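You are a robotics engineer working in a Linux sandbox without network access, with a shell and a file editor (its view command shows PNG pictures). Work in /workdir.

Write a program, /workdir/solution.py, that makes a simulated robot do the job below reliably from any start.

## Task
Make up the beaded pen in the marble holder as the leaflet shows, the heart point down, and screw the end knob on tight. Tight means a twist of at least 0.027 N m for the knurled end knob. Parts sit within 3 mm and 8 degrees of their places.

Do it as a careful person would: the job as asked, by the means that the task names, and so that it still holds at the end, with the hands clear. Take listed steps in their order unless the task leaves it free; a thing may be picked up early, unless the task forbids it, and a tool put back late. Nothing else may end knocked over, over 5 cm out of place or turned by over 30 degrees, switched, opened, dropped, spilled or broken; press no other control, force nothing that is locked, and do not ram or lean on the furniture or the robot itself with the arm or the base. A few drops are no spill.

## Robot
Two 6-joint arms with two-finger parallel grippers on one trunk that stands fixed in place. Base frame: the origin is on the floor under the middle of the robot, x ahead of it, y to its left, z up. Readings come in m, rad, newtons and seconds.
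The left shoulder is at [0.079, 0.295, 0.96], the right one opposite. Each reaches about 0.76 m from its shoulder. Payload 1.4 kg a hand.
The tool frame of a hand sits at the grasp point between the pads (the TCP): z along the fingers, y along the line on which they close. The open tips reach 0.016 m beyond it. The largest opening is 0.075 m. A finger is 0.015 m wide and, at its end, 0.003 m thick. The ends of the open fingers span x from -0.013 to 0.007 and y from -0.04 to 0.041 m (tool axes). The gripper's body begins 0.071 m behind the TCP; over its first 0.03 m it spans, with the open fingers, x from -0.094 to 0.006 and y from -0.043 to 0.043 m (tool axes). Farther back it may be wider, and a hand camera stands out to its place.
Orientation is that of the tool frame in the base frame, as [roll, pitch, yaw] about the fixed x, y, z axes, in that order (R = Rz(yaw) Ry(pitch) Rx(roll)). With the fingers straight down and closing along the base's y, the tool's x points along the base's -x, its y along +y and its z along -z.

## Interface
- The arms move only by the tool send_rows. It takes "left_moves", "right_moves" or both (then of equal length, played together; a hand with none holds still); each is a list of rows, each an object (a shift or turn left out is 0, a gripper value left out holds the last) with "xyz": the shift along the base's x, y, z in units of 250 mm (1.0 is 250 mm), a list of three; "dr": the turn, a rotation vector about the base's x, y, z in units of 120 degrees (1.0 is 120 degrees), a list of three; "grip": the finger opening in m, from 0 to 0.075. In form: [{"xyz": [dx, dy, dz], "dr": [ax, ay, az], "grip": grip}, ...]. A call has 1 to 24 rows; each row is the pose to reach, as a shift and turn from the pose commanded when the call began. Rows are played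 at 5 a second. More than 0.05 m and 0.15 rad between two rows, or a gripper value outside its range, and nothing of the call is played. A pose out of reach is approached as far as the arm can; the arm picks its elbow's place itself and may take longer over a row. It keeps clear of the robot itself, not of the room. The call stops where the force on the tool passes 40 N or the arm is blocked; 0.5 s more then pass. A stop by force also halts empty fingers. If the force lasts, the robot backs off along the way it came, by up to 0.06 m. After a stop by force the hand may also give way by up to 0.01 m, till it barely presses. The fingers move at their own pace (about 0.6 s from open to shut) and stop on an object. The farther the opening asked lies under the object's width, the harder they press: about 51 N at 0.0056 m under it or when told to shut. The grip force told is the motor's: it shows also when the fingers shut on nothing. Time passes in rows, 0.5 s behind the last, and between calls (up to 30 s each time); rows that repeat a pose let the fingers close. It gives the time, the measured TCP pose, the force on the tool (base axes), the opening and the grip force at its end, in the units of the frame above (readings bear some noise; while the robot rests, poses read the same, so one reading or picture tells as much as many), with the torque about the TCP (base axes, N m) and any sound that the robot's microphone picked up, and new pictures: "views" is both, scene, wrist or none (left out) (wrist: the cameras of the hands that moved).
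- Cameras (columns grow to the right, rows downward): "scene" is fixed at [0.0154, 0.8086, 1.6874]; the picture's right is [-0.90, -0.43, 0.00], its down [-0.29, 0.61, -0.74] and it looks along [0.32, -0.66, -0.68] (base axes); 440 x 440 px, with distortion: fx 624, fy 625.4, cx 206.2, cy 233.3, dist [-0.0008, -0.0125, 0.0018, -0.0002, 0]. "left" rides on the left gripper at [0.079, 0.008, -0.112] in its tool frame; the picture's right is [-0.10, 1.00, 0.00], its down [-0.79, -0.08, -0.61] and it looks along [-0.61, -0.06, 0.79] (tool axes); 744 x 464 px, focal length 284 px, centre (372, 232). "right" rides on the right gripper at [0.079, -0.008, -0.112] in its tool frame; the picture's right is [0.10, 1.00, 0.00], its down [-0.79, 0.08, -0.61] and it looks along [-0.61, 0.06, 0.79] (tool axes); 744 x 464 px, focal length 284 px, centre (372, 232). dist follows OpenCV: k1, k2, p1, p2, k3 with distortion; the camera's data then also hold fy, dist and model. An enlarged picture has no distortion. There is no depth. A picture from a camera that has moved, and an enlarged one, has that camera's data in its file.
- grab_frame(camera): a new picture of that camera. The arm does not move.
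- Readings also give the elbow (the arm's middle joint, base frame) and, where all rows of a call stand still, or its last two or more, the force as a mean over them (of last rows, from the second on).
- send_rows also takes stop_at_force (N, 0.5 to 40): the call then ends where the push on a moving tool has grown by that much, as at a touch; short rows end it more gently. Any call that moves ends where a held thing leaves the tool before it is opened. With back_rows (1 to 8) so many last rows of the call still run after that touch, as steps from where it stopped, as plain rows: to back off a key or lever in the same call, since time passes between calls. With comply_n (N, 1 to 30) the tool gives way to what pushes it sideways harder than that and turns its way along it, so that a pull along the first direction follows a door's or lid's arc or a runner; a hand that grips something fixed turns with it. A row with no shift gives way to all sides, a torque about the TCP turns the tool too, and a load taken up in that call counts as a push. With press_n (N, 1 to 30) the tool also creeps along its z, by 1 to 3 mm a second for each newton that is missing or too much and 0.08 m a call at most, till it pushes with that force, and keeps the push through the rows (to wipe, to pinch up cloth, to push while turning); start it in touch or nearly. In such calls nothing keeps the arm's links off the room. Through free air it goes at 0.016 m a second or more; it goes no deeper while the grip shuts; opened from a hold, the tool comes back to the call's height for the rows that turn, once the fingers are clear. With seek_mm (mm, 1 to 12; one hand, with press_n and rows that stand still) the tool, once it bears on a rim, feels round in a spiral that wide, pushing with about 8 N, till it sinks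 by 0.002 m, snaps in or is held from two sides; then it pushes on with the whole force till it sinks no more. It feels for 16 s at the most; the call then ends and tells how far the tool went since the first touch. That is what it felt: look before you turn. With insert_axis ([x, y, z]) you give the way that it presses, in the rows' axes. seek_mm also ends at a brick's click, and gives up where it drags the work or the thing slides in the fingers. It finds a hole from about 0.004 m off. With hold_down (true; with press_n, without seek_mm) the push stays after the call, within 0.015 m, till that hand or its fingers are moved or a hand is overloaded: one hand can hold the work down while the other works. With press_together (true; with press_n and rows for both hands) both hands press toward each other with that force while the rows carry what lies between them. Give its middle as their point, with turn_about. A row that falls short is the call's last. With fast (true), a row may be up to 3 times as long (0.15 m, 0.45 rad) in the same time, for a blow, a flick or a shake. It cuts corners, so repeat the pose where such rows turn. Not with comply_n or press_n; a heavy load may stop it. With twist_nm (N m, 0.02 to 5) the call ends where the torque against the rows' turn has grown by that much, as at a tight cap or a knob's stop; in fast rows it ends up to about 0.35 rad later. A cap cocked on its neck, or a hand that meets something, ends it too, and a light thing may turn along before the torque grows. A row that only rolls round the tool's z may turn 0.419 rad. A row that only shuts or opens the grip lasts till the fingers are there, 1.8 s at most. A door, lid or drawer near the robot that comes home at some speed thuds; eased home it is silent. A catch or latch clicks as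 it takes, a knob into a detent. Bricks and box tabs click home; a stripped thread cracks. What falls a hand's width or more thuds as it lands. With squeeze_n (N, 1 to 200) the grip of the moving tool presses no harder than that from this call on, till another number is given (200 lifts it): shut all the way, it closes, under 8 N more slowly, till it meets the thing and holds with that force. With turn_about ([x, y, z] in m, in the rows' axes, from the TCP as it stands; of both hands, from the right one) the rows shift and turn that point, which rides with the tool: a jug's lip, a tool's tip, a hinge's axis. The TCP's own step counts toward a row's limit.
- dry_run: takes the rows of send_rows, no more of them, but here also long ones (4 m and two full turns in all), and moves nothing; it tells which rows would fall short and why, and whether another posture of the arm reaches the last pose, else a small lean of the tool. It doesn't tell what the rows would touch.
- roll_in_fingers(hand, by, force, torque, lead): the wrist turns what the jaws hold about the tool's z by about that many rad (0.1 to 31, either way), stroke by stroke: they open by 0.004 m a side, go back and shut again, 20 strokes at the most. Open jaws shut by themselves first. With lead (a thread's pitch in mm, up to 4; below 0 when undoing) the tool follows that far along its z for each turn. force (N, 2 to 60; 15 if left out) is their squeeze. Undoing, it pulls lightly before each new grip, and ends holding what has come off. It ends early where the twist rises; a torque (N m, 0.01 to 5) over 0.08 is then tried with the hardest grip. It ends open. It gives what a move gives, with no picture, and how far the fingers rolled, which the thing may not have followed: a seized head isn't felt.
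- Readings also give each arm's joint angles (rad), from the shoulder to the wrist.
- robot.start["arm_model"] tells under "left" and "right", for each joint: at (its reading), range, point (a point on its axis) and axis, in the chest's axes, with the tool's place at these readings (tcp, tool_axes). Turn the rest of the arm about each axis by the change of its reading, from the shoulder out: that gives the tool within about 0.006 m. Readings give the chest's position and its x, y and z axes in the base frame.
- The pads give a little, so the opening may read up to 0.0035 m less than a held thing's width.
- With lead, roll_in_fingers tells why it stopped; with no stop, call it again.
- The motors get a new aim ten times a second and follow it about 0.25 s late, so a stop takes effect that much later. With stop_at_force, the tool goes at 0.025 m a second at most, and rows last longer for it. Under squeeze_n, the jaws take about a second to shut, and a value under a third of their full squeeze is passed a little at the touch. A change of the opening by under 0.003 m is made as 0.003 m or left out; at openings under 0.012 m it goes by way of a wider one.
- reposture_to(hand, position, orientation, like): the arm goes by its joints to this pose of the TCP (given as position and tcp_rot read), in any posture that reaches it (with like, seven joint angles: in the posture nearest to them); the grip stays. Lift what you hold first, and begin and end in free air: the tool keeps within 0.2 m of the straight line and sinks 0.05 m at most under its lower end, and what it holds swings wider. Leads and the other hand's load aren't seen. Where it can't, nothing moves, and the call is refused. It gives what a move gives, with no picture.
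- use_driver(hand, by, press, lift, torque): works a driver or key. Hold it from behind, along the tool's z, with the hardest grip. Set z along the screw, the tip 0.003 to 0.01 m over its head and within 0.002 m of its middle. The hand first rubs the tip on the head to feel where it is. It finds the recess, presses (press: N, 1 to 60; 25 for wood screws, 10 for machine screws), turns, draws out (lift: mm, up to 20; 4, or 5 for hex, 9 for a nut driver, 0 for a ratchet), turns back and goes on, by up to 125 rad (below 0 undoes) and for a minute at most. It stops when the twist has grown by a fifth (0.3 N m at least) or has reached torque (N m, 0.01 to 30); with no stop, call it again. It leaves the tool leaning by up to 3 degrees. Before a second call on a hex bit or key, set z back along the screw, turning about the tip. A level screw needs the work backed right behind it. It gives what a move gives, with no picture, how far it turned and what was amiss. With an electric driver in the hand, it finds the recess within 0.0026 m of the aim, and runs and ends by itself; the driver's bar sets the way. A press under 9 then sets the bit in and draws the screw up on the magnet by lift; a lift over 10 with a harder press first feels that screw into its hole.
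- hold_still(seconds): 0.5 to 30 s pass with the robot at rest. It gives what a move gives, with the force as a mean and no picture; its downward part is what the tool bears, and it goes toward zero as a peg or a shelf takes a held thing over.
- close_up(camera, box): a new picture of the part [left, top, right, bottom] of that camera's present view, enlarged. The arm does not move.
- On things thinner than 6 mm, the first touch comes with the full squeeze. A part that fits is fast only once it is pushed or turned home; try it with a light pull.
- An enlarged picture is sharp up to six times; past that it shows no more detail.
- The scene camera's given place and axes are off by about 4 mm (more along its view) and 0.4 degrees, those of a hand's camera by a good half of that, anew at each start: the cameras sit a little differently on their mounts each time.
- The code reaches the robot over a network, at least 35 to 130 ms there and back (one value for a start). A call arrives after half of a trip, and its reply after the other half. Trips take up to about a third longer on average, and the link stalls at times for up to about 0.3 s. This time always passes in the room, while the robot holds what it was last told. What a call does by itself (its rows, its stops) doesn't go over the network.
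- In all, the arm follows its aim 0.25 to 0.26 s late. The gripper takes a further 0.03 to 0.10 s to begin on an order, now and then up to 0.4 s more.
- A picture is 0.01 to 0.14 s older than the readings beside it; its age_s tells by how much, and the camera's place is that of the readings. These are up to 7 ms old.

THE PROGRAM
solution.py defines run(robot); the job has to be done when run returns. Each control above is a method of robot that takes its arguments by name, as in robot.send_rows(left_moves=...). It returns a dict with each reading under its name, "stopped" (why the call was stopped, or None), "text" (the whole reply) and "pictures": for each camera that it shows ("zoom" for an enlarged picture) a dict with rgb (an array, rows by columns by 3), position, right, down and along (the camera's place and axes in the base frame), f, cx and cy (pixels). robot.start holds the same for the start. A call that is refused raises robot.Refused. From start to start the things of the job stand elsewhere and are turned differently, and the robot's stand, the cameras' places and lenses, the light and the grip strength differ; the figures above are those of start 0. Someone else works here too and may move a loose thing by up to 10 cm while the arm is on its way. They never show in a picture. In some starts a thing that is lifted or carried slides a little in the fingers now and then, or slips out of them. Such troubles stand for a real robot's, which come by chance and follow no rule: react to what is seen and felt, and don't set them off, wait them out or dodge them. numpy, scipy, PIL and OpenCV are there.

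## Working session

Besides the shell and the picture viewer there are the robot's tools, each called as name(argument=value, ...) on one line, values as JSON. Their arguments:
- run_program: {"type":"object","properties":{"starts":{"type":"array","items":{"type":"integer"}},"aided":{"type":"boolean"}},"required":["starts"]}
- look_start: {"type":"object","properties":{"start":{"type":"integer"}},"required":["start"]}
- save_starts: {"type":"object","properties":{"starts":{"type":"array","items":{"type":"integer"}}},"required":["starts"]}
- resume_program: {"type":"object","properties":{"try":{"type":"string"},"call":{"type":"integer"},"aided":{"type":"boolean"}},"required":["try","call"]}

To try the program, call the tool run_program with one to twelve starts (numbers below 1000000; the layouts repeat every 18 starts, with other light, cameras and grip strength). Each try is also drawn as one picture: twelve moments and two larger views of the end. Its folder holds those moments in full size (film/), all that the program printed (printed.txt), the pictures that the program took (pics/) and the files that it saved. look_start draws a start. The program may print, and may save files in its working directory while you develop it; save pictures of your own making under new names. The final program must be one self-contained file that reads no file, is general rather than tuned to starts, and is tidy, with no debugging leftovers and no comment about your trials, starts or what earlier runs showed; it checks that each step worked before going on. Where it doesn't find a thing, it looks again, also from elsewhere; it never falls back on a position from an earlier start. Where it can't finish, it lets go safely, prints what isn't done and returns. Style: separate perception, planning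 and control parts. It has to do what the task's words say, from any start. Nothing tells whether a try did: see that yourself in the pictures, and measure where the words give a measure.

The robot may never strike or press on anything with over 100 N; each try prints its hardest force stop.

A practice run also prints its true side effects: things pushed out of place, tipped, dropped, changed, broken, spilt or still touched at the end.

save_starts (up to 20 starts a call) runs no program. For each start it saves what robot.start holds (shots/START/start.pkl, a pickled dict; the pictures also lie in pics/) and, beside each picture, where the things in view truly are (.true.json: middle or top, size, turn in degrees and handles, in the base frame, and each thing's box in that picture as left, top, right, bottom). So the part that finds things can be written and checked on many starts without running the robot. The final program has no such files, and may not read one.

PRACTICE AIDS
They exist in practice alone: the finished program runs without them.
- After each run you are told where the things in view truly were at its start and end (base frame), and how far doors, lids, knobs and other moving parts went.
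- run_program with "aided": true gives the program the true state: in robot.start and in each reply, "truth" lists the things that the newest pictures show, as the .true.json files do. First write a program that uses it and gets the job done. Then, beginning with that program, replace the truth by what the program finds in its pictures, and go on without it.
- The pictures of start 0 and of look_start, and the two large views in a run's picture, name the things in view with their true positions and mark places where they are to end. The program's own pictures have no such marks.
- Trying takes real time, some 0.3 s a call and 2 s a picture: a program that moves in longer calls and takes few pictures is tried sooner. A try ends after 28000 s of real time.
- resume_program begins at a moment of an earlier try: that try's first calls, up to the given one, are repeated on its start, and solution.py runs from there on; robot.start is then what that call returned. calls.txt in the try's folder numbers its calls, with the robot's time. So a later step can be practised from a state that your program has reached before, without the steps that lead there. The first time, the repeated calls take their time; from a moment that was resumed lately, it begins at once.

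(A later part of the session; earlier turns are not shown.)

```bash
cd /workdir; cat src/40_plan.py src/55_crew.py
```

```text
# =============================================================================
# Planning: free space, routes and places to look from
# =============================================================================

FULL_OPENING = 0.075
TRAVEL_GAP, ARM_GAP = 0.025, 0.035      # kept from all things when travelling, and on top of that from the other arm
LEAST_BEND = 0.52                       # rad at the elbow; in a straighter arm the joints' friction reads as a crash
SPHERE_MARGIN = 0.004                   # by which the spheres that stand for a hand reach past it, away from the tips
SURROUNDINGS = [Block(box_points(0.31, 1.4, 0, 0)[:4], 0.0, 0.90),          # the robot's own stand
                Wall(np.array([0, 0.62, 0]), np.array([0, -1.0, 0])), Wall(np.array([0, -0.62, 0]), np.array([0, 1.0, 0]))]

# Poses of the left hand from which the table is mapped: x, y, z, and yaw, tilt and lean in degrees.
SURVEY_POSES = ((0.28, 0.36, 1.02, 10, 5, 0), (0.39, 0.34, 0.95, -45, 25, 0), (0.38, 0.24, 1.02, 35, 25, -15),
                (0.28, 0.18, 0.94, -10, 22, 20), (0.39, 0.12, 0.93, 30, 20, 0), (0.37, 0.06, 1.02, -60, 5, -10),
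                (0.30, 0.00, 0.96, 0, 5, 0), (0.38, -0.05, 0.98, -30, 30, 15))


def ground(height):
    return Block(np.zeros(2), 10.0, height)


def sight_gap(target, offsets, screens):
    """How far the lines of sight to the target, from cameras at those offsets, pass from the screens."""
    line = target + np.multiply.outer(np.linspace(0.1, 0.9, 33), offsets)
    return np.min([thing.gap(line).min(0) for thing in screens], 0)


@functools.cache
def hand_spheres(millimetres):
    """Rows of x, y, z and radius that fill the fingers and their rail, finely at the tips."""
    spheres = []
    for piece, (spacing, radius) in zip(hand_pieces(millimetres / 1000),
                                        2 * [(0.004, 0.0), (0.011, 0.003), (0.025, 0.006)] + [(0.032, 0.008)]):
        corners = piece.reshape(2, 2, 2, 3)
        blends = [np.linspace([1, 0], [0, 1], 1 + int(np.ceil(norm(np.diff(corners, axis=k)).max() / spacing)))
                  for k in range(3)]
        centres = np.einsum("ai,bj,ck,ijkx->abcx", *blends, corners).reshape(-1, 3)
        spheres.append(np.column_stack([centres, np.full(len(centres), radius)]))
    return np.vstack(spheres)


@dataclass(eq=False)
class OtherArm:
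    """The other arm as an obstacle."""

    centres: np.ndarray
    radii: np.ndarray

    def gap(self, points, radii=0.0):
        reach = self.radii[:, None] + np.max(radii) + ARM_GAP + FAR
        near = np.all((points > (self.centres - reach).min(0)) & (points < (self.centres + reach).max(0)), -1)
        gaps = np.full(points.shape[:-1], np.inf)
        gaps[near] = (cdist(points[near], self.centres) - self.radii).min(1) - ARM_GAP
        return np.minimum(gaps - radii, FAR)


class Planner:
    """Finds postures and routes for one arm. A hand is described by its opening and its load, if any."""

    def __init__(self, model):
        self.model = model
        self.base = model.chain.points[0]
        self.mirror = np.sign(self.base[1])
        self.shunned = []       # postures in which something went wrong
        self.parked = model.joints_for(np.array([0.24, 0.40 * self.mirror, 1.0]), tool_rotation(0, 0))[0]

    def parked_obstacle(self):
        return self.as_obstacle(self.parked)

    def survey_postures(self, lowest, stray):
        """stray, from -1 to 1, shifts and turns all the poses a little."""
        for x, y, z, *angles in SURVEY_POSES:
            yaw, tilt, lean = np.radians(angles) * [self.mirror, 1, self.mirror]
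            R = tool_rotation(yaw + 0.15 * stray, tilt) @ rot([lean, 0, 0])
            joints, reached = self.model.joints_for(np.array([x, (y + 0.03 * stray) * self.mirror, max(z, lowest)]), R)
            if reached:
                yield joints

    def postures(self, p, R, seed=None):
        """Joints for tool poses, and a cost that grows as they get awkward and is infinite where they fail."""
        q, reached = self.model.joints_for(p, R, seed)
        limits = self.model.chain.limits
        room = np.minimum(q - limits[:, 0], limits[:, 1] - q).min(-1)
        strain = np.max([0 * room, (0.28 - room) / 0.22, 2 - q[..., ELBOW] / LEAST_BEND, (q[..., ELBOW] - 2.3) / 0.55,
                         (np.abs(q[..., WRIST[1]] - np.pi / 2) - 0.8) / 0.55], 0)
        doubt = sum(np.maximum(1 - norm(q - posture) / 0.5, 0) for posture in self.shunned)
        return q, np.where(reached & (strain < 1), strain ** 2 + doubt, np.inf)

    def spheres(self, joints, opening, load=None, coarse=False):
        """Centres and radii of spheres that cover the arm and its load."""
        p, R, points, _ = self.model.forward(np.asarray(joints))
        hand = ([(-0.044, 0, -0.07, 0.07), (-0.012, 0, -0.015, 0.025 + opening / 2)] if coarse
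                else hand_spheres(round(1000 * opening)))
        camera = self.model.mount_place + [0.008, 0, -0.008]
        local = [hand, [(-0.044, 0, z, 0.035) for z in (-0.105, -0.135, -0.165, -0.195)],
                 [(*camera, 0.022)], [(x, 0, camera[2], 0.012) for x in (0.005, 0.025, 0.045, 0.062)]]
        if load:
            reach, radius = (ROD_TOP - 0.003, 0.006) if load.kind is BARREL else (0, norm(load.kind.points).max())
            local.append([(*(load.offset + z * load.turn[:, 2]), radius) for z in np.arange(-reach, reach + 1e-3, 0.019)])
        local = np.vstack(local)
        links = [(1, 2, share, 0.05) for share in ((0, 0.25, 0.5, 0.75) if coarse else (0.75,))]
        links += [(2, 3, share, 0.05) for share in (0, 0.2, 0.4, 0.6, 0.8)] + [(3, 4, share, 0.042) for share in (0, 1)]
        centres = np.stack([(1 - share) * points[..., a, :] + share * points[..., b, :] for a, b, share, _ in links], -2)
        return (np.concatenate([p[..., None, :] + local[:, :3] @ np.swapaxes(R, -1, -2), centres], -2),
                np.r_[local[:, 3], [link[3] for link in links]])

    def as_obstacle(self, joints, opening=FULL_OPENING, load=None):
        """This arm in one or more postures, for the other arm to keep clear of."""
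        centres, radii = self.spheres(joints, opening, load, coarse=True)
        return OtherArm(centres.reshape(-1, 3), np.broadcast_to(radii, centres.shape[:-1]).ravel())

    def gap(self, joints, obstacles, opening, load=None, trim=0.0):
        """For each posture, how far the arm stays from the obstacles, with its spheres made smaller by trim."""
        centres, radii = self.spheres(joints, opening, load)
        return np.min([thing.gap(centres, np.maximum(radii - trim, 0)).min(-1) for thing in obstacles], 0).clip(None, FAR)

    def stations(self):
        """A stock of easy postures over the table, with their camera's place and axes."""
        x, y, z, yaw, tilt = np.random.default_rng(0).uniform([0.18, -0.45, 0.82, -1.3, -0.1],
                                                              [0.62, 0.50, 1.08, 1.3, 1.2], (12000, 5)).T
        p = np.column_stack([x, y, z])
        R = tool_rotation(heading(p - self.base) + yaw, tilt)
        q, cost = self.postures(p, R)
        return (q[cost < 0.4], *self.model.camera(p[cost < 0.4], R[cost < 0.4]))

    def route(self, start, goal, obstacles, opening, load=None):
        """Postures between which the joints can run straight from start to goal, or None."""
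        ends = np.array([start, goal])
        end_places, end_turns = self.model.pose(ends)
        end_gaps = self.gap(ends, obstacles, opening, load)

        def clear(joints):
            from_ends = norm(self.model.pose(joints)[0][:, None] - end_places)
            needed = (end_gaps - 0.003 + 0.2 * from_ends).min(1).clip(None, TRAVEL_GAP)
            return self.gap(joints, obstacles, opening, load) >= needed

        def passable(a, b):
            return clear(np.linspace(a, b, 3 + int(np.abs(b - a).max() / 0.03))).all()

        if passable(start, goal):
            return [goal]
        vias = [self.parked]
        for q, p, R in zip(ends, end_places, end_turns):
            up, back = combinations_of([0.04, 0.09, 0.16], [0.0, 0.05, 0.12])
            lifted, cost = self.postures(p + up[:, None] * UP + back[:, None] * level(heading(self.base - p)),
                                         np.broadcast_to(R, (len(up), 3, 3)), q)
            vias += list(lifted[np.isfinite(cost)])
        stock = self.stations[0]
        vias = np.vstack([vias, stock[np.argsort(cdist(stock, ends).sum(1))[:800:16]]])
        nodes = np.vstack([ends, vias[clear(vias)]])
        places = self.model.pose(nodes)[0]
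        lengths, checked = cdist(places, places) + 0.1 * cdist(nodes, nodes) + 0.08, {}
        while len(checked) < 250:
            total, before = dijkstra(lengths, indices=1, return_predecessors=True)
            if np.isinf(total[0]):
                break
            way = [0]
            while way[-1] != 1:
                way.append(before[way[-1]])
            for a, b in zip(way, way[1:]):
                if (a, b) not in checked:
                    checked[a, b] = passable(nodes[a], nodes[b])
                if not checked[a, b]:
                    lengths[a, b] = lengths[b, a] = np.inf
                    break
            else:
                return list(nodes[way[1:]])
        return None

    def outlooks(self, target, screens):
        """Stations whose camera sees the target past the fingers and the screens, and its offset from the target."""
        joints, places, axes = self.stations
        right, down, depth = np.einsum("ni,nij->jn", target - places, axes)
        framed = (depth > 0.13) & (np.abs(right) < 0.8 * depth) & (np.abs(down + 0.45 * depth) < 0.17 * depth)
        joints, offsets = joints[framed], places[framed] - target
        free = sight_gap(target, offsets, screens) > 0.005
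        return joints[free], offsets[free]

    def viewpoints(self, target, now, earlier, obstacles, screens, opening, load=None):
        """Postures for a close look at the target, best first, well off the earlier cameras' lines of sight."""
        joints, offsets = self.outlooks(target, screens)
        steepness = angle_between(offsets, UP) - np.radians(52 if earlier else 38)
        cost = 6 * np.abs(norm(offsets) - 0.2) + np.abs(steepness) + 0.12 * norm(joints - now)
        for place in earlier:
            cost += 3 * np.maximum(np.radians(50) - angle_between(offsets, place - target), 0)
        order = np.argsort(cost)[:40]
        return [joints[k] for k in order if self.gap(joints[k], obstacles, opening, load) > TRAVEL_GAP]

    def watchpoints(self, target, part, worker_view, now, obstacles, screens):
        """Postures from which a part in the other hand and the target below it show best, each from another side.

        The line of sight has to cross that of the other hand's camera, and yet to pass between its fingers.
        """
        joints, offsets = self.outlooks(target, screens)
        across = np.abs(np.sin(heading(offsets) - heading(worker_view.place - target)))
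        steep = np.maximum(np.radians(55) - angle_between(offsets, UP), 0)
        merit = across / np.maximum(norm(offsets), 0.25) * np.exp(-steep - 0.05 * norm(joints - now))
        sectors = np.round(heading(offsets) / np.radians(8))
        order = np.concatenate([[]] + [np.flatnonzero(sectors == sector)[np.argsort(-merit[sectors == sector])[:12]]
                                       for sector in set(sectors[across > 0.5])]).astype(int)
        order = order[self.gap(joints[order], obstacles, FULL_OPENING) > TRAVEL_GAP] if len(order) else order
        below, best = target + turned_solid([(4, 0), (4, -30)], 6), {}
        for k in order:
            if len(best.setdefault(sectors[k], [])) < 4:
                view = View(self.model, joints[k], FULL_OPENING, None, worker_view.hands[0])
                merit[k] *= bulk_in_sight(view, part) * np.mean(~hidden(view, below, hand_solids(view))) ** 2
                best[sectors[k]].append(k)
        chosen = [max(ks, key=lambda k: merit[k]) for ks in best.values()]
        return [joints[k] for k in sorted(chosen, key=lambda k: -merit[k]) if merit[k] > 0]
class Crew:
    """Both arms, as they move and look about among the things on the table."""

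    ABOVE_ALL = 0.86        # a floor to keep to while the table is unknown
    ABOVE_PEN = 0.985       # the lowest survey height once the pen may stand anywhere

    def __init__(self, robot):
        self.arms = left, right = Arm(robot, "left"), Arm(robot, "right")
        left.partner, right.partner = right, left
        self.scene = self.walls = None
        self.surveys = 0
        self.random = np.random.default_rng(0)

    @property
    def planners(self):
        return [arm.planner for arm in self.arms]

    def things(self):
        known = self.scene.obstacles() + [ground(self.scene.table)] if self.scene else [ground(self.ABOVE_ALL)]
        return known + SURROUNDINGS

    def obstacles(self, arm):
        other = arm.partner
        return self.things() + [other.planner.as_obstacle(other.joints, other.opening, other.load)]

    def try_travel(self, arm, goal):
        """Bring an arm to a posture, round all that is in the way. Tells whether there was a route."""
        route = arm.planner.route(arm.joints, goal, self.obstacles(arm), arm.opening, arm.load)
        for joints in route or ():
            arm.swing_to(joints)
        return route is not None

    def travel(self, arm, p, R):
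        goal, reached = arm.model.joints_for(p, R)
        if not (reached and self.try_travel(arm, goal)):
            raise Setback(f"the {arm.side} arm finds no way to its work")

    def park(self, arm):
        if np.abs(arm.joints - arm.planner.parked).max() > 0.05 and not self.try_travel(arm, arm.planner.parked):
            raise Setback(f"the {arm.side} arm finds no way back")

    def rise(self, arm):
        """Lift a hand straight up till it and its load are clear of everything, or as far as it reaches."""
        p, R = arm.pose
        heights = np.arange(0.0, 0.17, 0.01)
        joints, reached = arm.model.joints_for(p + heights[:, None] * UP, R, arm.joints)
        reached &= joints[:, ELBOW] > LEAST_BEND
        done = (arm.planner.gap(joints, self.things(), arm.opening, arm.load) > 0.01) | ~np.r_[reached[1:], False]
        if not done[0]:
            arm.shift(heights[done.argmax()] * UP, step=0.012, free=False)

    def withdraw(self):
        """Take both hands out of the work, the nearer to its parking place first."""
        for arm in self.arms:
            if not arm.load and arm.opening < 0.02:
                arm.open(arm.opening + 0.010)
            self.rise(arm)
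        for arm in sorted(self.arms, key=lambda arm: norm(arm.joints - arm.planner.parked)):
            self.park(arm)

    def survey(self, with_pen):
        """Map the table afresh; the first pictures also calibrate the arms. Later surveys look from other places."""
        views, self.surveys = [], self.surveys + 1
        for arm in self.arms:
            if not arm.load:
                arm.open(FULL_OPENING)
            stray, fingers = self.random.uniform(-1, 1) * (self.surveys > 1), []
            for joints in arm.planner.survey_postures(self.ABOVE_PEN if with_pen else 0.0, stray):
                if self.try_travel(arm, joints):
                    views.append(arm.look())
                    if self.walls is None and len(fingers) < 5:
                        fingers.append(arm.zoom(arm.pose[0] + fingertips(arm.opening) @ arm.pose[1].T, 0.012))
            if fingers:
                mend_mount(arm.model, fingers)
            self.park(arm)
        if self.walls is None:
            self.calibrate(views)
        earlier = self.scene
        self.scene = read_scene(views, self.walls, earlier and earlier.table, with_pen)
        self.scene.soundings = earlier.soundings if earlier else []

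    def calibrate(self, views):
        matches = match_features(views)
        if len(matches) < 8 or calibrate([arm.model for arm in self.arms], views, matches) > 1.0:
            raise Setback("the pictures do not fit together")
        self.walls = find_leaflets(triangulate_features(views, matches))
        for arm in self.arms:
            arm.planner = Planner(arm.model)

    def inspect(self, points, margin, subject=None):
        """Enlarged pictures of a place from two sides, by one arm."""
        target = np.mean(np.atleast_2d(points), 0)
        screens = self.scene.obstacles(without=self.scene.parts + [subject])
        for arm in sorted(self.arms, key=lambda arm: norm(arm.planner.base - target) + 0.2 * bool(arm.load)):
            self.park(arm.partner)
            views = []
            while len(views) < 2:
                options = arm.planner.viewpoints(target, arm.joints, [view.place for view in views],
                                                 self.obstacles(arm), screens, arm.opening, arm.load)
                if self.surveys > 1:
                    options = list(self.random.permutation(options[:10]))
                if not any(self.try_travel(arm, joints) for joints in options[:6]):
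                    break
                views.append(arm.zoom(points, margin))
            else:
                return views
        raise Setback("no camera can get a close look")

    def watch_posts(self, worker, target, lowest):
        """Set the idle hand's camera to watch from the side, at one place after another.

        lowest is the deepest pose that the worker will take.
        """
        watcher = worker.partner
        sweep = np.array([worker.joints, worker.model.joints_for(*lowest, worker.joints)[0]])
        busy = worker.planner.as_obstacle(sweep, worker.opening, worker.load)
        screens = self.scene.obstacles(without=self.scene.parts + [self.scene.pen])
        view = View(worker.model, sweep.mean(0), worker.opening)
        options = watcher.planner.watchpoints(target, worker.load.part(view.tcp, view.tool), view, watcher.joints,
                                              self.things() + [busy], screens)
        return (joints for joints in options[:5] if self.try_travel(watcher, joints))
```

```bash
cd /workdir; cat src/60_job.py src/45_grasp.py
```

```text
# =============================================================================
# The job
# =============================================================================

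ORDER = (BARREL,) + BEADS + (KNOB,)
MOST_SETBACKS = 14
PINCH = 0.003       # by which the fingers close on a round bead, which is soft
TOUCH = 0.004       # by which the fingertips are aimed below the table, to be sure to get down round a low part


class Job:
    """The leaflet's steps. After any setback the table is mapped anew and the work goes on from what is seen."""

    def __init__(self, robot):
        self.crew = Crew(robot)
        self.screwing = Screwing(self.crew)
        self.placed = 0             # so many parts of ORDER are seen to be in place
        self.unconfirmed = False    # the next one has been let go, and may be in place too
        self.tight = False
        self.attempts = 0           # to deliver the part in hand
        self.views = {}             # the pictures by which each loose part was identified

    @property
    def scene(self):
        return self.crew.scene

    @property
    def beads_on(self):
        return int(np.clip(self.placed - 1, 0, len(BEADS)))

    def run(self):
        for _ in range(MOST_SETBACKS):
            try:
                self.crew.withdraw()
                self.take_stock()
                while self.placed < len(ORDER):
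                    self.deliver(self.fetch(ORDER[self.placed]))
                self.tighten()
                self.crew.withdraw()
                print("The pen is made up and its knob is tight.")
                return
            except (Setback, self.crew.arms[0].robot.Refused) as setback:
                print("Setback:", setback)
                for arm in self.crew.arms:
                    arm.planner.shunned.append(arm.joints)
        self.give_up()

    def give_up(self):
        steps = [self.crew.withdraw] + [functools.partial(self.put_down, arm) for arm in self.crew.arms if arm.load]
        for step in steps + [self.crew.withdraw]:
            try:
                step()
            except (Setback, self.crew.arms[0].robot.Refused) as setback:
                print("Setback:", setback)
        missing = [f"the {kind.name} is not in place" for kind in ORDER[self.placed:]]
        print("Not done:", "; ".join(missing + ["the knob is not tight"] * (not self.tight)) or "the hands are not clear")

    # ---- Knowing where things are

    def take_stock(self):
        """Map the table, and find the socket or the pen exactly."""
        self.crew.survey(with_pen=self.placed > 0 or self.unconfirmed)
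        scene = self.scene
        if scene.pen:
            views = self.crew.inspect([scene.pen.at(-0.03), scene.pen.at(ROD_TOP + KNOB.height)], 0.015, scene.pen)
            self.read_pen(views, slack=0.0005)
            return
        scene.holder, scene.socket_yaw = locate_socket(self.crew.inspect(scene.holder, 0.02), scene.holder, fewest=2)
        self.placed, self.unconfirmed = 0, False
        scene.soundings.append(scene.holder - HOLDER_HEIGHT * UP)
        self.clear_holder()

    def read_pen(self, views, slack):
        """Locate the pen, and count the part that was last let go if it shows in its place."""
        scene, kind = self.scene, ORDER[min(self.placed, len(ORDER) - 1)]
        scene.pen, views = locate_pen(views, scene.pen, self.beads_on, slack=slack)
        scene.holder = scene.pen.at(MOUTH_LEVEL)
        if self.unconfirmed:
            seat = seat_of(kind, self.beads_on)
            height = seat if kind is BARREL else height_on_pen(views, scene.pen, kind, seat)
            self.unconfirmed = False
            if height is None or abs(height - seat) > 0.004:
                return False
            self.placed += 1
        return True

    def examine(self, sighting):
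        """Look closely at a sighting, and put what is found there in its place."""
        scene = self.scene
        points = [sighting.at(-0.1), sighting.at(0.1)] if sighting.kind is BARREL else sighting.p
        views = self.crew.inspect(points, 0.022)
        part = identify(views, sighting)
        scene.parts.remove(sighting)
        if part is None or any(other.identified and norm(other.p - part.p) < 0.008 for other in scene.parts):
            return
        scene.parts = [other for other in scene.parts if other.identified
                       or part.block.aside(other.p) > 0.004 and not other.kind is part.kind is BARREL] + [part]
        self.views[part] = views
        if part.kind is not BARREL and not scene.support(part):
            scene.soundings.append(np.r_[part.p[:2], part.foot])

    def find(self, kind):
        while True:
            for part in self.scene.parts:
                if part.identified and part.kind is kind:
                    return part
            sightings = [part for part in self.scene.parts if not part.identified and part.kind.colour == kind.colour]
            if not sightings:
                raise Setback(f"the {kind.name} is not to be seen")
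            self.examine(sightings[0])

    # ---- Taking parts up and setting them down

    def clear_holder(self):
        """Move those parts away from the holder that could hardly be taken once the pen stands in it."""
        def near_holder():
            return [part for part in self.scene.parts
                    if part.kind is not BARREL and norm((part.p - self.scene.holder)[:2]) < 0.11]

        if any(arm.load for arm in self.crew.arms):
            return
        while sightings := [part for part in near_holder() if not part.identified]:
            self.examine(sightings[0])
        for part in near_holder():
            way = plan_clearing(self.crew.planners, self.scene, part)
            if way:
                self.put_down(self.pick(way[0], part), way[1])

    def fetch(self, kind):
        """Get a part into one hand in such a way that it can go to its place. Returns that arm."""
        for arm in self.crew.arms:
            if arm.load and arm.load.kind is kind and self.attempts < 2:
                return arm
            if arm.load:
                self.put_down(arm)
        for detours in range(3):
            part = self.find(kind)
            grasp, spot = FetchPlan(self.crew.planners, self.scene, self.beads_on).best(part, may_detour=not detours)
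            arm = self.pick(grasp, part)
            if spot is None:
                return arm
            self.put_down(arm, spot)
        raise Setback(f"the {kind.name} cannot be held in a useful way")

    def pick(self, grasp, part):
        arm, kind = self.crew.arms[self.crew.planners.index(grasp.planner)], part.kind
        self.crew.park(arm.partner)
        arm.open(grasp.opening)
        p, R = grasp.tool_pose(part)
        self.crew.travel(arm, p + STANDOFF * UP, R)
        arm.settle(p + 0.022 * UP, R, tolerance=0.002)
        view = arm.zoom(part.points, 0.012)
        found = relocate(self.views[part] + [view], part)
        if found is None and sight_gap(part.p, view.place - part.p, self.scene.obstacles(without=self.scene.parts)) < 0:
            found = part
        if found is None or norm(found.p - part.p) > 0.010:
            raise Setback(f"the {kind.name} is not where it lay")
        p, R = grasp.tool_pose(found)
        arm.settle(p + 0.012 * UP, R, tolerance=0.001)
        on_table = kind is not BARREL and (p + fingertips(grasp.opening) @ R.T)[:, 2].min() < found.foot + 0.002
        arm.move(p - TOUCH * on_table * UP, R, step=0.004, free=False)
        if not on_table:
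            arm.settle(p, R, tolerance=0.0012, tries=2)
        if kind.is_ball:
            arm.pinch(grasp.load.width - PINCH)
        else:
            arm.shut(kind.squeeze)
        self.scene.parts.remove(part)
        arm.load, self.attempts = grasp.load_at(found, arm.pose[0], arm.opening), 0
        arm.shift(STANDOFF * UP, step=0.01, free=False)
        return arm

    def put_down(self, arm, pose=None):
        """Set the load down on the table at this tool pose, or at any free spot."""
        self.crew.park(arm.partner)
        if pose is None:
            ways = plan_put_downs(arm.planner, self.scene, arm.load, arm.partner.planner.parked_obstacle)
            if not ways:
                raise Setback(f"there is no room to set the {arm.load.kind.name} down")
            pose = ways[0][1]
        p, R = pose
        self.crew.travel(arm, p + STANDOFF * UP, R)
        arm.settle(p + 0.01 * UP, R, tolerance=0.001)
        p = p + (self.scene.table_at(p) - 0.001 - arm.load.part(p, R).foot) * UP
        arm.move(p, R, step=0.003, free=False)
        part = arm.load.part(*arm.pose)
        self.scene.parts.append(part.as_sighting())
        arm.open(arm.load.width + 0.010)
        arm.shift(STANDOFF * UP, step=0.01, free=False)

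    # ---- Putting parts on

    def deliver(self, worker):
        """Bring the worker's load to its place, let go, and see that it is there."""
        kind, self.attempts = worker.load.kind, self.attempts + 1
        self.crew.park(worker.partner)
        cost, turn = plan_delivery(worker.planner, self.scene, worker.load, self.beads_on,
                                   worker.partner.planner.parked_obstacle)
        if np.isinf(cost):
            raise Setback(f"the {kind.name} cannot be brought to its place as it is held")
        target, travel = target_of(self.scene, kind, self.beads_on)
        self.crew.travel(worker, *self.pose_over(worker, turn, FIRST_HOVER))
        self.post_watcher(worker, target, self.pose_over(worker, spin(-FIRST_TURN * (kind is KNOB)) @ turn, -travel))
        if kind is BARREL:
            self.insert_barrel(worker, turn)
        elif kind is KNOB:
            self.start_knob(worker, turn)
        else:
            self.thread_bead(worker, turn)
        self.let_go(worker)
        self.scene.pen = self.scene.pen or standing_pen(self.scene.holder)
        if not self.read_pen(self.watch(worker), slack=[0.0001, 0.002]):
            self.unconfirmed = True
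            raise Setback(f"the {kind.name} does not show on the pen")
        self.crew.rise(worker)

    def let_go(self, worker):
        self.unconfirmed = True
        worker.open(worker.load.width + 0.02)
        worker.shift(0.025 * UP, step=0.008, free=False)

    def post_watcher(self, worker, target, lowest):
        """Find a place from which the idle hand's camera makes out both the load and its target."""
        reason = "it cannot get near"
        for _ in self.crew.watch_posts(worker, target, lowest):
            try:
                self.measure(worker)
                return
            except Setback as setback:
                reason = setback
        raise Setback(f"the {worker.partner.side} camera has no view of the work: {reason}")

    def pose_over(self, worker, turn, gap):
        return pose_over(self.scene, worker.load, self.beads_on, turn, gap)

    def watch(self, worker):
        """Pictures of the work by the working hand and by the watching one."""
        pen = self.scene.pen
        points = [pen.at(-0.005), pen.at(ROD_TOP + 0.005)] if pen else [self.scene.holder]
        if worker.load:
            points.append(worker.load.part(*worker.pose).at(COLLAR_TOP))
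        return [arm.zoom(points, 0.012) for arm in (worker, worker.partner)]

    def measure(self, worker):
        """Locate the load and its target. Returns where the load's lower end is from the target, across and along."""
        scene, load, (p, R) = self.scene, worker.load, worker.pose
        whole = close = self.watch(worker)
        if load.kind is not BARREL:
            close = [arm.zoom(load.part(p, R).points, 0.014) for arm in (worker, worker.partner)]
        part, close = locate_load(close, load)
        load.offset, load.turn = (part.p - p) @ R, R.T @ part.R
        views = [view.displaced(fitted.place - view.place) for view, fitted in zip(whole, close)]
        if load.kind is BARREL:
            if part.foot > scene.holder[2] + 0.007:
                mouth = locate_socket(views, scene.holder, fewest=1)[0]
                if norm(mouth - scene.holder) > 0.010:
                    raise Setback("the holder is not where it stood")
                scene.holder = mouth
            offset = part.at(-ROD_TOP) - scene.holder
        else:
            scene.pen = locate_pen(views, scene.pen, self.beads_on, part)[0]
            offset = (part.at(-load.kind.height / 2) - scene.pen.at(ROD_TOP)) @ scene.pen.R
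        return norm(offset[:2]), offset[2]

    def insert_barrel(self, worker, turn):
        for _ in range(5):
            worker.settle(*self.pose_over(worker, turn, HOVER), tolerance=0.0012, tries=2)
            if self.measure(worker)[0] < 0.002:
                break
        else:
            raise Setback("the barrel cannot be lined up")
        for twist in np.radians([0, 8, -8, 16, -16, 24, -24]):
            worker.move(*self.pose_over(worker, spin(twist) @ turn, -INSERTION), step=0.004,
                        pivot=worker.load.offset, free=False)
            across, along = self.measure(worker)
            if along < 0.005 - INSERTION:
                return
            if across > 0.005 or along > -0.005:
                break
        raise Setback("the barrel does not go into the socket")

    def line_up(self, worker, turn):
        """Hover the load so that the shoulder alone will bring it onto the rod. Returns how far over the rod it is."""
        load, standing, joints = worker.load, self.scene.pen, None
        for attempt in range(10):
            if joints is None:
                joints, reached = worker.model.joints_for(*self.pose_over(worker, turn, 0.0), worker.joints)
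                if not reached or joints[ELBOW] < LEAST_BEND:
                    break
                worker.swing_to(worker.raised(joints, 1.7 * HOVER))
                joints = worker.raised(joints, HOVER)
            worker.swing_to(joints)
            along = self.measure(worker)[1]
            part, pen = load.part(*worker.pose), self.scene.pen
            if along < 0.003 and pen.p[2] > standing.p[2] + 0.005:
                worker.dip(pen.p[2] - standing.p[2])
                self.let_go(worker)
                raise Setback(f"the {load.kind.name} sticks on the rod")
            miss, joints = worker.landing(part.at(-load.kind.height / 2), pen.at(ROD_TOP))
            askew = angle_between(part.axis, pen.axis) > np.radians(3.5) or norm(joints - worker.joints) > 0.025
            if askew or not 0.4 * HOVER < along < 1.7 * HOVER:
                joints = None
            elif miss < 0.0008 + 0.00008 * attempt:
                return along
        raise Setback(f"the {load.kind.name} cannot be lined up")

    def thread_bead(self, worker, turn):
        load = worker.load
        for _ in range(4):
            worker.dip(self.line_up(worker, turn) + 0.008)
            across, along = self.measure(worker)
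            if across < 0.002 and along > -0.004:
                worker.dip(0.006)
                across, along = self.measure(worker)
< truncated lines 315-358 >
...b(robot).run()
# =============================================================================
# Planning: grasps, and where a held part goes
# =============================================================================

STANDOFF = 0.04         # the last stretch before a grasp or a release is straight down
HOVER = 0.010           # between a part and the pen or the holder while it is lined up
FIRST_HOVER = 0.03      # likewise, before it is known how the part sits in the fingers
INSERTION = 0.026       # of the barrel into the socket before it is let go
FIRST_TURN = np.radians(30)     # of the knob before it is let go
FLIP = rot([np.pi, 0, 0])


@dataclass(eq=False)
class Grasp:
    planner: Planner
    load: Load
    flip: np.ndarray        # from the part's frame as it was found to its frame as it is held
    opening: float
    cost: float

    def tool_pose(self, part):
        return self.load.tool_pose(part.p, part.R @ self.flip)

    def load_at(self, part, p, opening):
        """What the hand holds after shutting to that opening at that place."""
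        planned_p, R = self.tool_pose(part)
        load = replace(self.load, offset=self.load.offset + (planned_p - p) @ R * [1, 0, 1])
        if not -0.0045 < opening - load.width < 0.002:
            raise Setback(f"the fingers have not got the {part.kind.name} properly")
        return load


def pad_point(R, height, opening):
    """Where to take a point at that height over a surface, as deep between the pads as the tips allow; or None."""
    lean = np.clip(-R[2, 0] / np.sin(np.radians(25)), -1, 1)
    for depth in PAD_DEPTHS:
        pad = np.array([0.001 + 0.33 * lean * (depth - 0.007), 0, depth])
        if height + ((fingertips(opening) - pad) @ R[2]).min() > 0.0002:
            return pad
    return None


def holds_for_pen(part):
    """Ways to hold a part with the jaws across its bore, as (flip, tool rotation, point, width, drawback)."""
    kind = part.kind
    grips, tilts, flips = combinations_of(kind.grips, kind.tilts, [np.eye(3), FLIP][:1 + kind.reversible])
    R = part.R @ flips @ tool_rotation(np.radians(grips[:, 0]), np.radians(tilts))
    drawbacks = grips[:, 3] + 0.6 * R[:, 2, 1] ** 2 + ((tilts - (68 if kind is BARREL else 25)) / 50) ** 2
    return zip(flips, R, part.p + grips[:, 2:3] * part.axis, grips[:, 1], drawbacks)


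def loose_holds(part):
    """Ways to hold a part that are good enough to move it elsewhere on the table."""
    kind, upright = part.kind, part.axis[2] > 0.9
    yaws = np.arange(0, 360, 15 if kind.is_ball or upright and kind is not HEART else 90)
    leans = (0, -10, 10) if kind.is_ball else (0,)
    middle = part.at(kind.grips[0][2] if upright or kind is BARREL else 0.0)
    for yaw, tilt, lean in np.radians(combinations_of(yaws, (-15, 0, 10, 15, 20, 30, 40, 47), leans)).T:
        R = tool_rotation(heading(part.R[:, 1]) + yaw, tilt) @ rot([lean, 0, 0])
        width, endwise = np.ptp(part.points @ R[:, 1]), not kind.is_ball and abs(R[:, 1] @ part.axis) > 0.5
        if width > 0.04:
            continue
        for aside in (0,) if kind.is_ball or upright else (0, -0.003, 0.003):
            yield np.eye(3), R, middle + aside * np.cross(R[:, 1], UP), width, 0.3 * endwise + 100 * abs(aside) + 2 * abs(lean)


def candidate_grasps(planner, part, holds, floor):
    """Each hold whose fingertips stay above the floor, with roomy and with snug jaws, cheapest first."""
    grasps = []
    for flip, R, point, width, drawback in holds:
        if R[2, 2] > -0.55 or abs(R[2, 1]) > 0.55:
            continue
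        swerve = abs(wrap(np.arctan2(-R[0, 1], R[1, 1]) - heading(point - planner.base)))
        for spare, snugness in ((0.012, 0.0), (0.006, 0.25)):
            pad = pad_point(R, point[2] - floor, width + spare)
            if pad is not None and swerve < 2.3:
                load = Load(part.kind, pad + (part.p - point) @ R, R.T @ part.R @ flip, width, R)
                cost = drawback + snugness + 30 * (pad[2] - PAD_DEPTHS[0]) + 0.15 * swerve
                grasps.append(Grasp(planner, load, flip, round(width + spare, 3), cost))
    return sorted(grasps, key=lambda grasp: grasp.cost)


def find_grasps(planner, scene, part, holds, other_arm, onward_cost=lambda load: 0.0, worst=np.inf):
    """The cheapest holds that the arm can take without touching anything else, best first."""
    support = scene.support(part)
    if support and part.kind is BARREL:
        floor, sunk = part.foot - REST_BED, 0.0
    else:       # the map is taken to be out by as much as the part's foot is off its support
        floor, sunk = part.foot, (support.top if support else scene.table) - part.foot
    around = scene.obstacles(without=(part, support)) + SURROUNDINGS + [other_arm]
    lifts = (sunk + np.array([0, 0.3, 1]) * STANDOFF)[:, None, None] * UP
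    waiting, found = candidate_grasps(planner, part, holds, floor), []
    while waiting and waiting[0].cost < min([worst] + [grasp.cost for grasp in found]):
        batch, waiting = waiting[:48], waiting[48:]
        p, R = map(np.array, zip(*(grasp.tool_pose(part) for grasp in batch)))
        joints, strain = planner.postures(p + lifts, R)
        for opening in {grasp.opening for grasp in batch}:
            chosen = np.flatnonzero(np.isfinite(strain.max(0)) & [grasp.opening == opening for grasp in batch])
            if len(chosen):
                gaps = planner.gap(joints[:, chosen], around, opening).min(0)
                clear = (gaps > -SPHERE_MARGIN) & (planner.gap(joints[0, chosen], [ground(floor + sunk)], opening) > 0)
                tight = clear & (gaps < 0.001)
                if tight.any():
                    clear[tight] = planner.gap(joints[:, chosen[tight]], around, opening, trim=SPHERE_MARGIN).min(0) > 0.0005
                for k, gap in zip(chosen[clear], gaps[clear]):
                    cost = batch[k].cost + strain[:, k].max() + 1.5 * max(1 - gap / 0.009, 0) ** 2
                    if cost < worst and np.isfinite(onward_cost(batch[k].load)):
                        found.append(replace(batch[k], cost=cost + onward_cost(batch[k].load)))
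    return sorted(found, key=lambda grasp: grasp.cost)


def target_of(scene, kind, count):
    """Where a part goes on: the point that its lower end has to pass, and how far past that it is carried."""
    if kind is BARREL:
        return scene.holder, INSERTION
    return scene.pen.at(ROD_TOP), 0.002 if kind is KNOB else ROD_TOP - stack_top(count) - 0.003


def pose_over(scene, load, count, turn, gap):
    """The tool pose that holds the load's lower end that far over the rod's end or the socket."""
    lean = np.eye(3) if load.kind is BARREL else turn_onto(UP, scene.pen.axis)
    return load.tool_pose(target_of(scene, load.kind, count)[0] + (gap + load.kind.height / 2) * lean[:, 2], lean @ turn)


def plan_delivery(planner, scene, load, count, other_arm):
    """The cost and the part's rotation of the best way to bring a load to the pen or the holder."""
    kind = load.kind
    target, travel = target_of(scene, kind, count)
    turns = spin(scene.socket_yaw + np.arange(6) * np.pi / 3 if kind is BARREL else np.radians(np.arange(0, 360, 10)))
    p, R = pose_over(scene, load, count, turns, np.array([FIRST_HOVER, 0, -travel])[:, None, None])
    joints, strain = planner.postures(p, R)
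    costs = strain.max(0) + 0.3 * np.abs(wrap(heading(np.cross(R[:, :, 1], UP)) - heading(target - planner.base)))
    chosen = np.flatnonzero(np.isfinite(costs))
    if len(chosen):
        around = scene.obstacles(without=(scene.pen,)) + SURROUNDINGS + [ground(scene.table), other_arm]
        gap = planner.gap(joints[:, chosen], around, load.width + 0.012).min(0)
        costs[chosen] += np.where(gap > 0.004, np.maximum(1 - gap / 0.02, 0) ** 2, np.inf)
    if kind is KNOB:
        costs = np.maximum(costs, np.roll(costs, round(np.degrees(FIRST_TURN) / 10)))
    return costs.min(), turns[costs.argmin()]


def free_spots(scene):
    """Places on the bare table, among the known things and well clear of each."""
    known = [np.atleast_2d(block.corners)[:, :2] for block in scene.blocks if block.top < scene.table + HOLDER_HEIGHT]
    known += [point[:2] for point in [scene.holder] + scene.soundings + [p.p for p in scene.parts if p.identified]]
    hull = cv2.convexHull(np.vstack(known).astype(np.float32))[:, 0]
    room = ndimage.distance_transform_edt(scene.bare)[::10, ::10] * CELL
    spots = GRID[::10, ::10][room > 0.025]
    spots = np.column_stack([spots, np.full(len(spots), scene.table + 0.002)])
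    apart = np.min([thing.gap(spots) for thing in scene.obstacles()], 0)
    return spots[(apart > 0.03) & (Block(hull.astype(float), 0.015, 0.0).aside(spots) < 0)]


def plan_put_downs(planner, scene, load, other_arm):
    """Ways to set a load down on the table as it lay, or a round bead in any steady way: (cost, tool pose, part)."""
    spots, turns = free_spots(scene), spin(np.radians(np.arange(0, 360, 30))) @ load.picked_with
    if load.kind.is_ball:
        turns = np.vstack([turns, tool_rotation(*combinations_of(np.radians(np.arange(-150, 181, 30)),
                                                                 np.radians([-25, -10, 10, 30, 45])))])
        slope = np.abs(turns[:, 2] @ load.turn[:, 2])
        turns = turns[(slope > np.cos(np.radians(14))) | (slope < np.cos(np.radians(60)))]
    if not len(spots) or not len(turns):
        return []
    spots, R = combinations_of(spots[np.argsort(norm(spots[:, :2] - [0.42, 0.05]))[:60:2]], turns)
    lowest = np.vstack([load.offset + load.kind.points @ load.turn.T, fingertips(load.width + 0.008)])
    p = spots - apply(R, load.offset)
    p[:, 2] = scene.table - (R[:, 2] @ lowest.T).min(1)
    joints, strain = planner.postures(np.array([p + 0.002 * UP, p + STANDOFF * UP]), R)
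    chosen = np.flatnonzero(np.isfinite(strain.max(0)))
    if not len(chosen):
        return []
    gap = planner.gap(joints[:, chosen], scene.obstacles() + SURROUNDINGS + [other_arm], load.width + 0.012, load).min(0)
    under = planner.gap(joints[0, chosen], [ground(scene.table)], load.width + 0.008)
    ways = []
    for k in chosen[(gap > 0.008) & (under > 0)]:
        part = load.part(p[k], R[k])
        if load.kind.is_ball:
            part.R = np.eye(3) if abs(part.axis[2]) > 0.9 else lying_along(part.axis * np.sign(part.axis[2] + 1e-9))
        cost = strain[:, k].max() + 3 * norm(spots[k, :2] - [0.42, 0.05]) + 0.5 * load.kind.is_ball * (part.axis[2] < 0.9)
        ways.append((cost, (p[k] + (scene.table_at(p[k]) - scene.table) * UP, R[k]), part))
    return sorted(ways, key=lambda way: way[0])


class FetchPlan:
    """Works out which arm takes a part and how, and whether the part must first be moved to a better place."""

    DETOUR = 1.2        # the cost of setting a part down and taking it again

    def __init__(self, planners, scene, count):
        self.scene, self.count, self.deliveries = scene, count, {}
        self.arms = [(one, other.parked_obstacle) for one, other in (planners, planners[::-1])]

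    def delivery_cost(self, planner, other_arm, load):
        key = (planner, *np.round(load.turn[:, 2], 2), round(load.width, 4))
        if key not in self.deliveries:
            self.deliveries[key] = plan_delivery(planner, self.scene, load, self.count, other_arm)[0]
        return self.deliveries[key]

    def direct(self, scene, part):
        """The cost and the grasp of the best way straight to the pen."""
        best = (np.inf, None)
        for planner, other_arm in sorted(self.arms, key=lambda arm: norm(arm[0].base - part.p)):
            onward = functools.partial(self.delivery_cost, planner, other_arm)
            for grasp in find_grasps(planner, scene, part, holds_for_pen(part), other_arm, onward, best[0])[:1]:
                best = min(best, (grasp.cost, grasp), key=lambda way: way[0])
        return best

    def detours(self, scene, part):
        """Some ways by way of a free spot, as (cost, grasp, tool pose at the spot). The part is taken in that scene."""
        emptied = replace(self.scene, parts=[other for other in self.scene.parts if other is not part])
        for planner, other_arm in self.arms:
            grasps = find_grasps(planner, scene, part, loose_holds(part), other_arm)
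            for grasp in grasps[:12:3] if part.kind.is_ball else grasps[:1]:
                tried = set()
                for cost, pose, moved in plan_put_downs(planner, emptied, grasp.load, other_arm):
                    way = (*np.round(1.6 * moved.axis), *np.round(moved.p[:2] / 0.12))
                    if way not in tried and len(tried) < (4 if part.kind.is_ball else 14):
                        tried.add(way)
                        yield self.DETOUR + 0.5 * (grasp.cost + cost) + self.direct(emptied, moved)[0], grasp, pose

    def best(self, part, may_detour):
        """The grasp, and the tool pose at which to set the part down if it cannot go straight to the pen."""
        cost, grasp = self.direct(self.scene, part)
        ways = [(cost, grasp, None)]
        if cost > self.DETOUR + 0.8 and (may_detour or grasp is None):
            ways += self.detours(self.scene, part)
        cost, grasp, pose = min(ways, key=lambda way: way[0])
        if np.isinf(cost):
            raise Setback(f"there is no way to take the {part.kind.name}")
        return grasp, pose


def plan_clearing(planners, scene, part):
    """The grasp and the put-down pose for a part that the standing pen would make hard to take; else None."""
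    later = replace(scene, pen=standing_pen(scene.holder))
    plan = FetchPlan(planners, later, BEADS.index(part.kind) if part.kind in BEADS else len(BEADS))
    cost = plan.direct(later, part)[0]
    if cost < plan.DETOUR + 0.8:
        return None
    return min([(cost, None)] + [(cost, way) for cost, *way in plan.detours(scene, part)], key=lambda way: way[0])[1]


def plan_strokes(planner, scene, other_arm):
    """The best clockwise sweep for turning the knob: its cost, the tool's rotations along it, and the pad point."""
    around = scene.obstacles(without=(scene.pen,)) + SURROUNDINGS + [ground(scene.table), other_arm]
    knob = scene.pen.at(KNOB_SEAT + KNOB.grips[0][2])
    yaws = heading(knob - planner.base) + np.radians(np.arange(110, -111, -10))
    best = (np.inf, None, None)
    for tilt in np.radians([10, 20, 30, 40, 50, 60]):
        R = tool_rotation(yaws, tilt)
        pad = pad_point(R[0], 0.0065, 0.014)
        joints, strains = planner.postures(knob - R @ pad + np.array([0, STANDOFF])[:, None, None] * UP, R)
        strain = np.where(planner.gap(joints[0], around, 0.03) < 0.015, np.inf, strains.max(0))
        for steps in range(4, 11):
            for first in range(len(yaws) - steps):
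                cost = strain[first:first + steps + 1].max() + 6 / steps + 0.5 * tilt + 0.01 * abs(first + steps / 2 - 11)
                if cost < best[0]:
                    best = (cost, R[first:first + steps + 1], pad)
    return best
```

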